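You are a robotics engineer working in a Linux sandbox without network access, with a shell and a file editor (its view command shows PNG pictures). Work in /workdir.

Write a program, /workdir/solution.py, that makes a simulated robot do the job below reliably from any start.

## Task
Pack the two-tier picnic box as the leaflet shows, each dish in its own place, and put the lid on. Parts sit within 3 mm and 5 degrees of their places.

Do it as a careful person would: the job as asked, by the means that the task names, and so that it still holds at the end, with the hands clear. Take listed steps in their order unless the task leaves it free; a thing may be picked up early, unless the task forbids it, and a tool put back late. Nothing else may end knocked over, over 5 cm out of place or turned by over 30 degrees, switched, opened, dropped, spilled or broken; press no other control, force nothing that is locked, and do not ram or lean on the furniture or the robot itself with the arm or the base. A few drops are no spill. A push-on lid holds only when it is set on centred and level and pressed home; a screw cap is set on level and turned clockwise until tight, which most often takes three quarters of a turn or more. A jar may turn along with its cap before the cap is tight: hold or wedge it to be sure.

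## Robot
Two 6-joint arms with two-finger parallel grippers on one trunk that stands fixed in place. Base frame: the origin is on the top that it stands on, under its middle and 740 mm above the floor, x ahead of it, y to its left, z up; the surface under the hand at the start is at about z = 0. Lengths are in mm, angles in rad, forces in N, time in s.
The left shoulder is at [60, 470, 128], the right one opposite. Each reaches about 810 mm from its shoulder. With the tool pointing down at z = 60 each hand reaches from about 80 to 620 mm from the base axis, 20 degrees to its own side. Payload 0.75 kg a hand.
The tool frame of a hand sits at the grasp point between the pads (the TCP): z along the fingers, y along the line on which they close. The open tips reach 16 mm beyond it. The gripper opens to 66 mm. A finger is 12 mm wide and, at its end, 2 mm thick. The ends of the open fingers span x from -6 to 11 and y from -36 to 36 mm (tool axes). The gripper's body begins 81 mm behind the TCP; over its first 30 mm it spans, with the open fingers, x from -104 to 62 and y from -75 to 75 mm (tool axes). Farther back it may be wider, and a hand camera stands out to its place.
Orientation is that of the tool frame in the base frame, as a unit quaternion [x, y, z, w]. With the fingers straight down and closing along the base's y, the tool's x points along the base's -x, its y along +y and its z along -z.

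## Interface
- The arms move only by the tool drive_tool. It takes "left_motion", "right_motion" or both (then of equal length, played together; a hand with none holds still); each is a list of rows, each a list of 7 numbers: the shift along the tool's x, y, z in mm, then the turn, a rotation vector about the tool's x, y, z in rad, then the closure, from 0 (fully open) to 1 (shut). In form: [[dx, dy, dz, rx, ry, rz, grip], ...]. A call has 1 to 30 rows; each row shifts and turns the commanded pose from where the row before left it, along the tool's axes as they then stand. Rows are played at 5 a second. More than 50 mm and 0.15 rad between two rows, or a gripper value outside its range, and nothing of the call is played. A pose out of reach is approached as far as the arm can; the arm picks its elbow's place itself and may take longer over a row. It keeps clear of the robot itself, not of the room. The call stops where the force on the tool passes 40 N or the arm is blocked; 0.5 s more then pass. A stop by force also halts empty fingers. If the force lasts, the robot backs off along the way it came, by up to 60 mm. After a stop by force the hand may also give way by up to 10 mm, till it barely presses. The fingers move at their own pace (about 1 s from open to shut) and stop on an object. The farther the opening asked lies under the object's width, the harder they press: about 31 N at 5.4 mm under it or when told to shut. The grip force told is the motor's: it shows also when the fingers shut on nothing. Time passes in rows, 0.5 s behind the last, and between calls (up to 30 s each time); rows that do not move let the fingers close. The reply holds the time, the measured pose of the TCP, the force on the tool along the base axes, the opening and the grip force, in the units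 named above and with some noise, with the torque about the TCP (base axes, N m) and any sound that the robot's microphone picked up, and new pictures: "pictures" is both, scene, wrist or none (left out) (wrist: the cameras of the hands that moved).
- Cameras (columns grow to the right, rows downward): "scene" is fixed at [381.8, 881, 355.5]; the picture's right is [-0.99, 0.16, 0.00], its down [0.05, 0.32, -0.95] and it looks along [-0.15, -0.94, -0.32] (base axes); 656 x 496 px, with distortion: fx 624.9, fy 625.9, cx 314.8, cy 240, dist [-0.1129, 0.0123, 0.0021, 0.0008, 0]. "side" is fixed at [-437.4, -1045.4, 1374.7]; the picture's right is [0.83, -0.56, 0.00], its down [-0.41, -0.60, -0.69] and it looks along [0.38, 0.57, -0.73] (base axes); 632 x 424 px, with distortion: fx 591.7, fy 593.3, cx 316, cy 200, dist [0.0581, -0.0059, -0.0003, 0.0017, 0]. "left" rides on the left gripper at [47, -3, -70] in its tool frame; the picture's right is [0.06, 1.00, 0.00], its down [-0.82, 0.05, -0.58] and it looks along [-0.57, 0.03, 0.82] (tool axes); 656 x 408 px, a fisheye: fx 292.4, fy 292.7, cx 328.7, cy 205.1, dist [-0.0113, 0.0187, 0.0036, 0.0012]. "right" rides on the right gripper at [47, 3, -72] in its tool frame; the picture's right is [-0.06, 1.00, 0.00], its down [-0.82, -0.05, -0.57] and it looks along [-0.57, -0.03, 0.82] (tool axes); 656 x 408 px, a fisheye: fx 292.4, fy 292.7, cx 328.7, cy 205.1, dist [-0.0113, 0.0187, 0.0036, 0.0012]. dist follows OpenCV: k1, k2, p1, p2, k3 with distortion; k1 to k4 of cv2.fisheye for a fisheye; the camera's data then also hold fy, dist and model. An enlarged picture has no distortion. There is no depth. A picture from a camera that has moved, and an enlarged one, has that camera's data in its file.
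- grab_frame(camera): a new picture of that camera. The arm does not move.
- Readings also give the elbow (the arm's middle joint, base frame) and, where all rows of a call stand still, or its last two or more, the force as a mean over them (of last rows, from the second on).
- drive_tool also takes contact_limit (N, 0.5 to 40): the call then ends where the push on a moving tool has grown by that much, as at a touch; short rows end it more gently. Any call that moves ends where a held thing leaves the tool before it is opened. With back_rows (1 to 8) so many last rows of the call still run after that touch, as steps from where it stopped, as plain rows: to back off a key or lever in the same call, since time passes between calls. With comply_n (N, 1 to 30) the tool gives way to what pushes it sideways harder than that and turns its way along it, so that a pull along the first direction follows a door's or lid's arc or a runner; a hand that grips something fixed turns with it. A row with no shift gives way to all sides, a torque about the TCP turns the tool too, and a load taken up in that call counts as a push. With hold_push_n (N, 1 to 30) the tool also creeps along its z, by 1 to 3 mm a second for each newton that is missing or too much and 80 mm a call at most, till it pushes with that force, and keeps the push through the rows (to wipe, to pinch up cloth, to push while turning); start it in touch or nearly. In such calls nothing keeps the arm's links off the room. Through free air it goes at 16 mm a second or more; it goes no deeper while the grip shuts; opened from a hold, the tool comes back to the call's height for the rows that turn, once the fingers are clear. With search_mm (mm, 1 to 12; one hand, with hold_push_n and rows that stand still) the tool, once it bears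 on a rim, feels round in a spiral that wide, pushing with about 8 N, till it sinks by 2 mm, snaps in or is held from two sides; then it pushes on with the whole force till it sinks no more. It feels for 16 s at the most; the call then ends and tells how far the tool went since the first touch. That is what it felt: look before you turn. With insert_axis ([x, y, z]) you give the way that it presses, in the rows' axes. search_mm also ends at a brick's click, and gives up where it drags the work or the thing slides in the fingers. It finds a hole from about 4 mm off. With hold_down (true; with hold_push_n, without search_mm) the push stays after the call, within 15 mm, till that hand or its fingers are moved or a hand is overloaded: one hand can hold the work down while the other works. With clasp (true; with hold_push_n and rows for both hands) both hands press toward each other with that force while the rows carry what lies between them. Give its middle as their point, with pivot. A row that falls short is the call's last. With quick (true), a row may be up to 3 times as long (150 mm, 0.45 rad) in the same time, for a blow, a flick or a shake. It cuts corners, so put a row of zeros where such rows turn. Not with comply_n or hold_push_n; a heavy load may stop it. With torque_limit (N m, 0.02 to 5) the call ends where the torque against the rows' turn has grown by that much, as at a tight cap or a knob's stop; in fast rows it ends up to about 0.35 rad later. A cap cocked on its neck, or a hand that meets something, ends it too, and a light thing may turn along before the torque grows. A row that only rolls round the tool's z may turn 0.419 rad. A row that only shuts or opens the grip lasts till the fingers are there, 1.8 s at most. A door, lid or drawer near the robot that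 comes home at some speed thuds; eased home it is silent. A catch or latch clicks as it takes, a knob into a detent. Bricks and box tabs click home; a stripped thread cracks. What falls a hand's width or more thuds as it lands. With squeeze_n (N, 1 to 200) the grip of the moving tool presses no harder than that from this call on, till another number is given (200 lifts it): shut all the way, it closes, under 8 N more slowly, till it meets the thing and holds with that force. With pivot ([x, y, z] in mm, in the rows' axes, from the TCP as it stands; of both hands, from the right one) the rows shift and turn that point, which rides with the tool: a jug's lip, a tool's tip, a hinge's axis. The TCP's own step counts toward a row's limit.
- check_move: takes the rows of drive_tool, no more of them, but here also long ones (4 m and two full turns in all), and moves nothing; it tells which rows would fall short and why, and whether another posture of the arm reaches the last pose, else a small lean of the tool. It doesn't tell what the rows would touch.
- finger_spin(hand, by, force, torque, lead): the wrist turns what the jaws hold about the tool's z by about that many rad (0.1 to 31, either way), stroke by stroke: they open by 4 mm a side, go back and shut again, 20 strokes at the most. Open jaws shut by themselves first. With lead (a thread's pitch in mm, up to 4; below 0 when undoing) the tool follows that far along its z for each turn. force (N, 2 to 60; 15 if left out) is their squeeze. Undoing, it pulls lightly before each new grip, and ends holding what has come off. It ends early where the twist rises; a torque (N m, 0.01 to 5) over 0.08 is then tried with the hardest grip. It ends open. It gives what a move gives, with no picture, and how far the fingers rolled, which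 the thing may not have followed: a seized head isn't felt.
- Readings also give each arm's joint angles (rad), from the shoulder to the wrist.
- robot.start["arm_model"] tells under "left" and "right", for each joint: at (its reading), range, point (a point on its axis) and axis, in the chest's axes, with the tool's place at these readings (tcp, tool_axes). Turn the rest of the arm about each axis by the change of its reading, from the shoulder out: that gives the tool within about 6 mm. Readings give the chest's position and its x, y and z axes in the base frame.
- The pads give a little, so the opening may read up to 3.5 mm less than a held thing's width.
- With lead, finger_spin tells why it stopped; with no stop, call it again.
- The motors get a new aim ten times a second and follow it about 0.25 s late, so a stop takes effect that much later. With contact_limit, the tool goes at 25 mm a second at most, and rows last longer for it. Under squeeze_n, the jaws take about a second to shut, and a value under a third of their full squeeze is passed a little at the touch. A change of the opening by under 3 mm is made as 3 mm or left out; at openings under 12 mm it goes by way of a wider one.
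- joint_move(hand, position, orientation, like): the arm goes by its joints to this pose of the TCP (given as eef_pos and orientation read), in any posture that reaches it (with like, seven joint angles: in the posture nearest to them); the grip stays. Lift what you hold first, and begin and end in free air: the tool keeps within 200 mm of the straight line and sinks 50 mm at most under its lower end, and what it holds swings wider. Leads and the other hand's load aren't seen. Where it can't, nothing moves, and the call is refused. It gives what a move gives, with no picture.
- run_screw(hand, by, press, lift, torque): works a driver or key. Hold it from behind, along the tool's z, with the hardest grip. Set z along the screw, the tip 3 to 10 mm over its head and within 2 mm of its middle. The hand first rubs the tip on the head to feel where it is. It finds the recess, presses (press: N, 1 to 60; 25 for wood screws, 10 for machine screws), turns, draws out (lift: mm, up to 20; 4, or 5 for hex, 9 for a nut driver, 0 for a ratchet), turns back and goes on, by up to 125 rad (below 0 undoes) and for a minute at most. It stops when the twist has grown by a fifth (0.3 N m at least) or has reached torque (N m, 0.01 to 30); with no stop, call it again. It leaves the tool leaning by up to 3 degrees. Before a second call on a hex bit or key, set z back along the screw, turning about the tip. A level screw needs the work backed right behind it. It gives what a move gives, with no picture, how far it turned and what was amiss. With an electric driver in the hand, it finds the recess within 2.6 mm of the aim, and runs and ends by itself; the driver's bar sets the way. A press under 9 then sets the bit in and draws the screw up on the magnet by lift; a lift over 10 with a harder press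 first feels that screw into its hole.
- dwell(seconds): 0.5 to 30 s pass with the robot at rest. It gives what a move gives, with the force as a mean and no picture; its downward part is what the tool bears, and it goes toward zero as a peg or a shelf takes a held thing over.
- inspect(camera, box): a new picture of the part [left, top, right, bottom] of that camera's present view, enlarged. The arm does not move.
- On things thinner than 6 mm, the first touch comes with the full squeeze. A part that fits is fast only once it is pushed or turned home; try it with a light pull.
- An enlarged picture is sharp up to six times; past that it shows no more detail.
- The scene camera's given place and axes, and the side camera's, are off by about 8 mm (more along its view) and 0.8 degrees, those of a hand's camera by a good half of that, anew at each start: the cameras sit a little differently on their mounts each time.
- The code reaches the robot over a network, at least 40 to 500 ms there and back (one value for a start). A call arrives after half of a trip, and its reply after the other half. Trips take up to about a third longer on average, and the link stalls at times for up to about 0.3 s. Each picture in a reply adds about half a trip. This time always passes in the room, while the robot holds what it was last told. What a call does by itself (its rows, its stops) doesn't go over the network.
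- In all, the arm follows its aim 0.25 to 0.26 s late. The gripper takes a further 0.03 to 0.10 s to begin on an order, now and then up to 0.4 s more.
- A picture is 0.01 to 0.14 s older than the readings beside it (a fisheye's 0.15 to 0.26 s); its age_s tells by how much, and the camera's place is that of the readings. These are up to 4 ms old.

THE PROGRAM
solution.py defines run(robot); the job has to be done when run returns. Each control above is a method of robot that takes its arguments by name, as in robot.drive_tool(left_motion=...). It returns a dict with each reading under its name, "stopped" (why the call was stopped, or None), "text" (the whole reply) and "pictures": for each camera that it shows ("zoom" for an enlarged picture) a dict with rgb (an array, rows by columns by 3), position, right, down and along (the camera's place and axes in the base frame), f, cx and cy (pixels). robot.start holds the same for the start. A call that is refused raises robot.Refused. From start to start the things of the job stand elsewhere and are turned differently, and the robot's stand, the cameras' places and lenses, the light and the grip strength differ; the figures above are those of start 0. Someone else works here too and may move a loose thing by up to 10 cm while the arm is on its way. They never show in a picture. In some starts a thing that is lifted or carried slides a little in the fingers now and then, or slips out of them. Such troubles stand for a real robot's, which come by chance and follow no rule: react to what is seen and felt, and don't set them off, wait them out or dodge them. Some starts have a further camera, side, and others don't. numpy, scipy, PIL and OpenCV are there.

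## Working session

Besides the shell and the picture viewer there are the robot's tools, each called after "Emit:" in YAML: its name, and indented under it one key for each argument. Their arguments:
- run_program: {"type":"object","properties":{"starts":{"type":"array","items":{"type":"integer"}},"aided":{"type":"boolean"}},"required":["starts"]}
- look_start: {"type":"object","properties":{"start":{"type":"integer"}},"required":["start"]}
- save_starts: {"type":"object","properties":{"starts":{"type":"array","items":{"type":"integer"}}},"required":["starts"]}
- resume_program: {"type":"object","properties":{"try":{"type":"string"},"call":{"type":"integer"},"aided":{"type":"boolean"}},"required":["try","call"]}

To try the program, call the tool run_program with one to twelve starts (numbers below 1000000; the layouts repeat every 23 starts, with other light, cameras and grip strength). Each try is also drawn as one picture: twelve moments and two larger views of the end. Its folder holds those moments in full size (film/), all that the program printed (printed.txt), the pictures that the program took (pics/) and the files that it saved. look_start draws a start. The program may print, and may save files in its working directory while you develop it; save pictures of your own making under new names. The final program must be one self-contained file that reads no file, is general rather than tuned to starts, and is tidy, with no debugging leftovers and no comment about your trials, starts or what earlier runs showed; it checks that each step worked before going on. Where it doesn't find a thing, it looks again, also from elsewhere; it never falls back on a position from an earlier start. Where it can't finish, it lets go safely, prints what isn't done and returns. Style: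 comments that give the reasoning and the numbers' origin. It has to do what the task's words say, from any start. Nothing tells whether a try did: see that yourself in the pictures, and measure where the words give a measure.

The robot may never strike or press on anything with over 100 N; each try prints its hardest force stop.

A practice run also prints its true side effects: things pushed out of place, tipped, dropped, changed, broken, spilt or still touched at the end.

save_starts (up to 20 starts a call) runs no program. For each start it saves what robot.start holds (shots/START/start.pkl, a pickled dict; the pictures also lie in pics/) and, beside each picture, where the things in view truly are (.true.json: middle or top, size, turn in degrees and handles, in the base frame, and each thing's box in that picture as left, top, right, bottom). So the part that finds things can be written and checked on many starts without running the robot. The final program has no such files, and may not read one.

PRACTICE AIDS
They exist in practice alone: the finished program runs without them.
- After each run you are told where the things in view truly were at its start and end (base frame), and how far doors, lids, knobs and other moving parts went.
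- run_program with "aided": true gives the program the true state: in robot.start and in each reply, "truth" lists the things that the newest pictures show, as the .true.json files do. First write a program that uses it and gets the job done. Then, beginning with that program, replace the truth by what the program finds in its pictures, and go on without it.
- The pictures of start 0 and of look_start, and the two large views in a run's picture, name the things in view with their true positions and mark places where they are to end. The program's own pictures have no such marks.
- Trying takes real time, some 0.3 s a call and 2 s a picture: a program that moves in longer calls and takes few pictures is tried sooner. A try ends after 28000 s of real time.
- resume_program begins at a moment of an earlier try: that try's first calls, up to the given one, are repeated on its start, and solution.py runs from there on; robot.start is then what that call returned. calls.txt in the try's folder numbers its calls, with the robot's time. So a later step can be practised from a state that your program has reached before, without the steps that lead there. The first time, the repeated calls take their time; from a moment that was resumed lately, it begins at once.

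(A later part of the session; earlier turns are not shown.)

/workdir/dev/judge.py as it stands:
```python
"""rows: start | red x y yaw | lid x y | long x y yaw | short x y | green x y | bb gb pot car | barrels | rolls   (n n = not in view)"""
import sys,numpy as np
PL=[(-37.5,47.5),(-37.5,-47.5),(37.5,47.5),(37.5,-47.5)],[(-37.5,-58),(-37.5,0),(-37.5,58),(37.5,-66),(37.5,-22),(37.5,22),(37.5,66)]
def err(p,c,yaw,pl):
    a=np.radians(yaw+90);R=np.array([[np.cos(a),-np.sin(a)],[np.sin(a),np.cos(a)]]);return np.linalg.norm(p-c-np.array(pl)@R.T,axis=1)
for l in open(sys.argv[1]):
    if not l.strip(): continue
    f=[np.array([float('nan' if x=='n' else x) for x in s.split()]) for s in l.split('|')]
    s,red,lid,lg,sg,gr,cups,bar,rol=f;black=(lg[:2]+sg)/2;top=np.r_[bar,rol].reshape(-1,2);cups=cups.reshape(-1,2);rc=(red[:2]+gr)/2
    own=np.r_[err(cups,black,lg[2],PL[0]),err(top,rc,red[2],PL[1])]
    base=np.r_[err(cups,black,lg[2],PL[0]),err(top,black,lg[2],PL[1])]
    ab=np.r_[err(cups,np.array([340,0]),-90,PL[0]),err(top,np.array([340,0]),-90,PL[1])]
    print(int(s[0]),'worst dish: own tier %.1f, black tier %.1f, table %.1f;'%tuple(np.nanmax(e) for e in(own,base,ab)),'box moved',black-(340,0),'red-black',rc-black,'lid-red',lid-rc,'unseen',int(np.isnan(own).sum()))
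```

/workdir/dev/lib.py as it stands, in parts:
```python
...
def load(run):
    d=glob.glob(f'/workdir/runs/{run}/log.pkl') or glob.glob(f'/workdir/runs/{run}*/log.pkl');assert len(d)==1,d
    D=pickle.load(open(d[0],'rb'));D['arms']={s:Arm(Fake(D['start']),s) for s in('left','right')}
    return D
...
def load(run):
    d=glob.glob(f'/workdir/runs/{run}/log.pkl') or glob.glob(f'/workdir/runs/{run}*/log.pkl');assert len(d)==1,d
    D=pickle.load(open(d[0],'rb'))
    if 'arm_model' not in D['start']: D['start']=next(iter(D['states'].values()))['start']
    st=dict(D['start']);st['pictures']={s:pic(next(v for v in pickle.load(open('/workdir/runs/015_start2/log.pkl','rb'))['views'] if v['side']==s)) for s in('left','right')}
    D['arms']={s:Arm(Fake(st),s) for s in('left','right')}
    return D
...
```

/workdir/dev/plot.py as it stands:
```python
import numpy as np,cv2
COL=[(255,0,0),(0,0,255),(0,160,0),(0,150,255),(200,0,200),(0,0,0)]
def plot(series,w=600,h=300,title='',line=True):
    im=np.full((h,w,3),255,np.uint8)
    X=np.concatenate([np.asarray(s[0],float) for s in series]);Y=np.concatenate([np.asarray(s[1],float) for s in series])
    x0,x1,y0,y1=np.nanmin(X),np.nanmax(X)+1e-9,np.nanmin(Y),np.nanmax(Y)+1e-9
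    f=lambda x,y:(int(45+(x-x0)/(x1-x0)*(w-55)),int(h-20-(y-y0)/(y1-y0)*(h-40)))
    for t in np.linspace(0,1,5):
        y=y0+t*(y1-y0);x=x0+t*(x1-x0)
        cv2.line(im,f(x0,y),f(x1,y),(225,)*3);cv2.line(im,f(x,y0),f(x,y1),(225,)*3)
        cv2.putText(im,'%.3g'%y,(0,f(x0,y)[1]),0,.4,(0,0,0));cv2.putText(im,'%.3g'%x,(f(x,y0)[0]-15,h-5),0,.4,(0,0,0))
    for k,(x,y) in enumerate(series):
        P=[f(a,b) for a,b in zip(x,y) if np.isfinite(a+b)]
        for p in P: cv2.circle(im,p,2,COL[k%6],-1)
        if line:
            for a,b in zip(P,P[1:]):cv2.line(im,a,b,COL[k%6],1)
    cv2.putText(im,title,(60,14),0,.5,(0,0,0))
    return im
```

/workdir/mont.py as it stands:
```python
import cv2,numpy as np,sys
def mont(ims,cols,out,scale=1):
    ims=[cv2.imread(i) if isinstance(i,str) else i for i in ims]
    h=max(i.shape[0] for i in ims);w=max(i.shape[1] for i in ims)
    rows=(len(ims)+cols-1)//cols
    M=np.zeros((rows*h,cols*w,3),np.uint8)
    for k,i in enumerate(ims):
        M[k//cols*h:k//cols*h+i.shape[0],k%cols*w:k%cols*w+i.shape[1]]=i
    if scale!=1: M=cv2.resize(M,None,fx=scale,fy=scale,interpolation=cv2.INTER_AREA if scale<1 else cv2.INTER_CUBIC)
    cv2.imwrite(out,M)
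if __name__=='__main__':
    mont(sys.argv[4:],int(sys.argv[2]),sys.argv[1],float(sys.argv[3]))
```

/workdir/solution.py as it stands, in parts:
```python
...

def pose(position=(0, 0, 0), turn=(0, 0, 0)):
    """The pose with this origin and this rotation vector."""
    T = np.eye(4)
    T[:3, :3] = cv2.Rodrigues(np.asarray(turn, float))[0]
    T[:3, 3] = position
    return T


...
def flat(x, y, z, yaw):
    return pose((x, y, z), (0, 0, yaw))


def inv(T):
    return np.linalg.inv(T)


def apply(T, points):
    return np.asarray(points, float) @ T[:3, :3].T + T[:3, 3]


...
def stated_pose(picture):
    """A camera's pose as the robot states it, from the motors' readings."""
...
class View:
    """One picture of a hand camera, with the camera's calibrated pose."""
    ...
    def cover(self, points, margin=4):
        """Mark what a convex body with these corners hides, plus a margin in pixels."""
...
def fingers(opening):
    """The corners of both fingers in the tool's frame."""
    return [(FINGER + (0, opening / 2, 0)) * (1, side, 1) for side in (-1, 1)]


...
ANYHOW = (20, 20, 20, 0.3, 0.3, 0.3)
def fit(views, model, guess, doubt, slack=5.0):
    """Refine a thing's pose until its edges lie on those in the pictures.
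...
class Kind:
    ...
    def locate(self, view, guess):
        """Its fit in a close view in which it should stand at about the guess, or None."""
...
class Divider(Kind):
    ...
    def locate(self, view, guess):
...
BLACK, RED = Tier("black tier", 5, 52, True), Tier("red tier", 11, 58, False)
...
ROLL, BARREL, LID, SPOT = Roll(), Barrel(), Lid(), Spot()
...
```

```bash
cd /workdir && cat > dev/end056.txt <<'E'
124|340 1 -90|340 0|340 0 -90|340 0|340 1|303 48 301 -46 378 49 379 -47|302 -58 301 1 301 58|377 -65 376 -22 376 23 377 68
125|340 1 -90|341 0|340 1 -90|339 1|340 1|301 49 301 -47 376 49 376 -47|302 -56 302 0 302 58|377 -67 378 -21 377 23 n n
126|340 0 -90|340 1|339 1 -90|339 1|340 1|302 48 302 -46 377 48 377 -47|303 -58 302 1 302 58|379 -66 379 -22 377 23 377 67
127|339 1 -90|339 1|339 0 -90|339 1|339 1|301 47 303 -47 377 48 376 -47|301 -56 301 1 300 58|376 -66 377 -22 377 23 376 67
128|340 1 -90|340 1|340 1 -90|340 1|341 2|302 48 303 -47 378 48 376 -47|302 -56 301 1 303 58|378 -64 378 -22 379 23 378 68
129|340 -1 -90|340 -1|339 -1 -90|340 0|340 -2|302 47 303 -48 377 47 376 -48|303 -59 302 -1 303 57|377 -68 378 -23 378 21 377 66
130|341 0 -90|342 0|340 0 -90|341 1|341 1|301 47 303 -47 378 48 377 -47|304 -58 303 0 303 58|377 -66 378 -21 379 23 378 67
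131|341 -1 -90|341 -1|341 0 -90|341 0|341 0|303 48 304 -48 378 48 376 -48|303 -58 303 0 303 58|378 -67 378 -22 380 21 378 67
132|339 0 -90|340 0|340 0 -90|340 0|340 0|302 48 302 -47 376 48 376 -48|302 -57 301 -1 301 57|377 -67 377 -22 376 22 377 69
133|341 -1 -90|341 0|341 0 -90|342 0|341 0|304 47 304 -47 379 48 378 -49|303 -58 304 0 304 57|378 -67 379 -22 379 21 n n
134|340 0 -90|341 0|340 1 -90|341 1|340 0|301 48 303 -47 377 48 377 -47|301 -57 302 1 303 59|377 -67 379 -22 378 23 378 66
138|340 -1 -91|340 -1|340 0 -91|340 -1|339 -1|302 49 302 -47 377 47 376 -48|302 -58 301 0 303 59|376 -68 378 -23 377 22 378 65
E
python3 dev/judge.py dev/end056.txt | cut -c1-75
cat > dev/t94.py <<'E'
# measure the last roll (y=+66) against the red tier in the program's last close pictures of it
from lib import *
import json,os,sys
def vw(path):
    p=json.load(open(path+'.json'));p['rgb']=cv2.imread(path+'.png')[...,::-1].copy()
    T=stated_pose(p);w=View(p,T,np.ones(3))
    cam=np.eye(4);cam[:3,:3]=np.array([[.06,1,0],[-.82,.05,-.58],[-.57,.03,.82]]).T;cam[:3,3]=47,-3,-70
    for f in fingers(66): w.cover(apply(T@inv(cam),f),9)
    return w,p
ims=[]
for s in sys.argv[1:]:
    P=sorted(glob.glob(f'runs/056_start{s}/pics/*_left.json'),key=lambda f:int(os.path.basename(f).split('_')[0]))
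    P=[f for f in P if (j:=json.load(open(f))).get('model')=='fisheye' and j['position'][0]>290 and abs(j['position'][1])<170][-1:]
    for f in P:
        w,p=vw(f[:-5])
        B=max((fit([w],RED.edges,flat(340+a,b,46,-np.pi/2),ANYHOW,slack=15) for a in(-15,0,15) for b in(-15,0,15)),key=lambda f:f.count)
        B=fit([w],RED.edges,B.pose,ANYHOW);N=flat(340,0,46,-np.pi/2);w.pose=N@inv(B.pose)@w.pose
        r=ROLL.locate(w,N@flat(-66,37.5,11,0))
        print(s,os.path.basename(f),'tier',B.count,round(B.share,2),'roll off by',(r.pose[:2,3]-(377.5,66)).round(1),round(r.share,2))
    if s in('125','133','128','131'):
        Z=sorted(glob.glob(f'runs/056_start{s}/pics/*zoom*.png') or glob.glob(f'runs/056_start{s}/pics/*_right*.png'),key=lambda f:int(os.path.basename(f).split('_')[0]))
        n=int(os.path.basename(P[0]).split('_')[0]);z=[f for f in Z if int(os.path.basename(f).split('_')[0])>n][0]
        im=cv2.resize(cv2.imread(z)[::-1,::-1],(520,440));cv2.putText(im,s,(10,25),0,.9,(255,0,255),2);ims.append(im)
mont(ims,2,'v/a.png')
E
python3 dev/t94.py 125 133 132 128 131 124; md5sum solution.py; cmp solution.py runs/056_start124/solution.py && echo identical
```

```text
124 worst dish: own tier 2.1, black tier 2.1, table 2.1; box moved [0. 0.] 
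125 worst dish: own tier 2.1, black tier 2.0, table 2.1; box moved [-0.5  1
126 worst dish: own tier 1.6, black tier 2.7, table 1.6; box moved [-1.  1.
127 worst dish: own tier 1.8, black tier 1.6, table 2.5; box moved [-1.   0
128 worst dish: own tier 2.1, black tier 1.6, table 2.1; box moved [0. 1.] 
129 worst dish: own tier 1.6, black tier 1.5, table 2.1; box moved [-0.5 -0
130 worst dish: own tier 2.2, black tier 2.2, table 1.8; box moved [0.5 0.5
131 worst dish: own tier 2.5, black tier 2.5, table 2.7; box moved [1. 0.] 
132 worst dish: own tier 3.0, black tier 3.0, table 3.0; box moved [0. 0.] 
133 worst dish: own tier 1.8, black tier 1.8, table 1.8; box moved [1.5 0. 
134 worst dish: own tier 2.1, black tier 2.2, table 1.8; box moved [0.5 1. 
138 worst dish: own tier 1.9, black tier 1.9, table 2.5; box moved [ 0.  -0
125 620_left.json tier 242 0.99 roll off by [-1.4 -0.5] 0.85
133 584_left.json tier 246 1.0 roll off by [-0.  -0.9] 0.9
132 576_left.json tier 245 0.99 roll off by [0.1 1.6] 0.94
128 642_left.json tier 241 0.99 roll off by [0.6 0.2] 0.71
131 798_left.json tier 244 1.0 roll off by [-0.4 -0. ] 0.92
124 612_left.json tier 248 1.0 roll off by [-0.7  1.3] 0.92
befe658bdf143042640ccadcbabe48f7  solution.py
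identical
```

View /workdir/v/a.png

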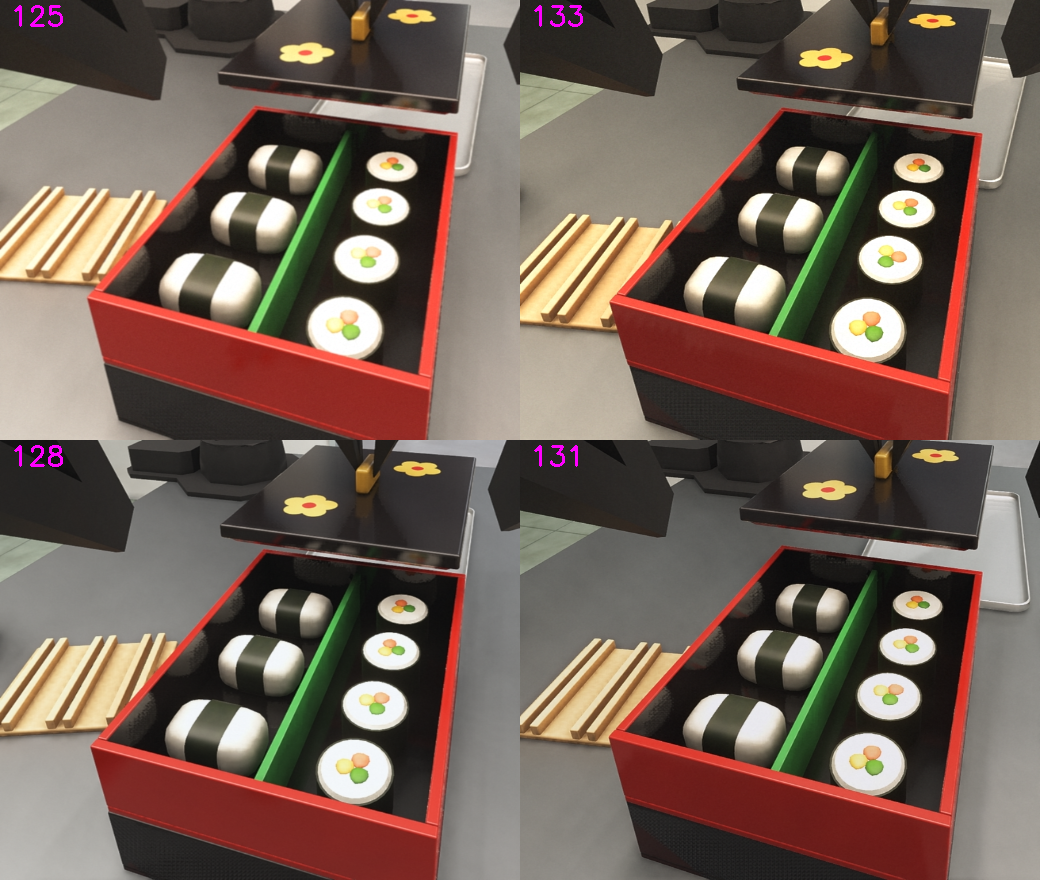

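```bash
cd /workdir && md5sum solution.py runs/056_*/solution.py keep/solution_056.py 2>/dev/null | sort | awk '{print $1}' | uniq -c; wc -l solution.py; python -m py_compile solution.py && echo compiled; grep -nE "open\(|imread|imwrite|pickle|np\.load|np\.save|truth|\.true" solution.py; grep -nE "^(import|from) " solution.py; sed -n 1,60p solution.py
```

```text
     14 befe658bdf143042640ccadcbabe48f7
2029 solution.py
compiled
483:        view = View(picture, self.true_camera(self.q, stated, self.offsets, self.mount), self.gains)
1156:            weight @ twist(inv(arm.true_camera(view.q, view.stated, *errors[arm]) @ seen) @ tier)
17:from contextlib import suppress
18:from copy import copy
19:from dataclasses import dataclass
20:from itertools import product
22:import cv2
23:import numpy as np
24:from scipy.ndimage import map_coordinates
25:from scipy.optimize import least_squares
26:from scipy.spatial.transform import Rotation
"""Pack the two-tier picnic box as its leaflet shows, and put the lid on.

1. Calibrate. The motors misread the tool's pose by degrees, so each hand camera
   pictures the empty black tier from several sides, and the arm's errors are
   fitted until all pictures agree on where that stands.
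2. Take stock. Things are found by their colours, and then measured by fitting
   their edges to the picture.
3. Pack, in the leaflet's order. Each thing is measured again just before it is
   taken, in the fingers, and once it has been let go. While a divider, the red
   tier or the lid goes in, the idle hand's camera watches it against the rim.
4. Check each tier's dishes, and set right any that are off, before covering them.

A step that does not come out as intended raises Trouble. The hand then frees
itself, and the thing is sought and tried again.
"""

from contextlib import suppress
from copy import copy
from dataclasses import dataclass
from itertools import product

import cv2
import numpy as np
from scipy.ndimage import map_coordinates
from scipy.optimize import least_squares
from scipy.spatial.transform import Rotation

DEG = np.pi / 180


class Trouble(Exception):
    """A step did not come out as intended; the message says how."""


# ---------------------------------------------------------------------------
# Poses are 4 x 4 matrices; lengths are in mm, angles in rad.
# ---------------------------------------------------------------------------

def pose(position=(0, 0, 0), turn=(0, 0, 0)):
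    """The pose with this origin and this rotation vector."""
    T = np.eye(4)
    T[:3, :3] = cv2.Rodrigues(np.asarray(turn, float))[0]
    T[:3, 3] = position
    return T


def shift(x=0, y=0, z=0):
    return pose((x, y, z))


def spin(yaw):
    return pose(turn=(0, 0, yaw))


def flat(x, y, z, yaw):
    return pose((x, y, z), (0, 0, yaw))


def inv(T):
    return np.linalg.inv(T)
```

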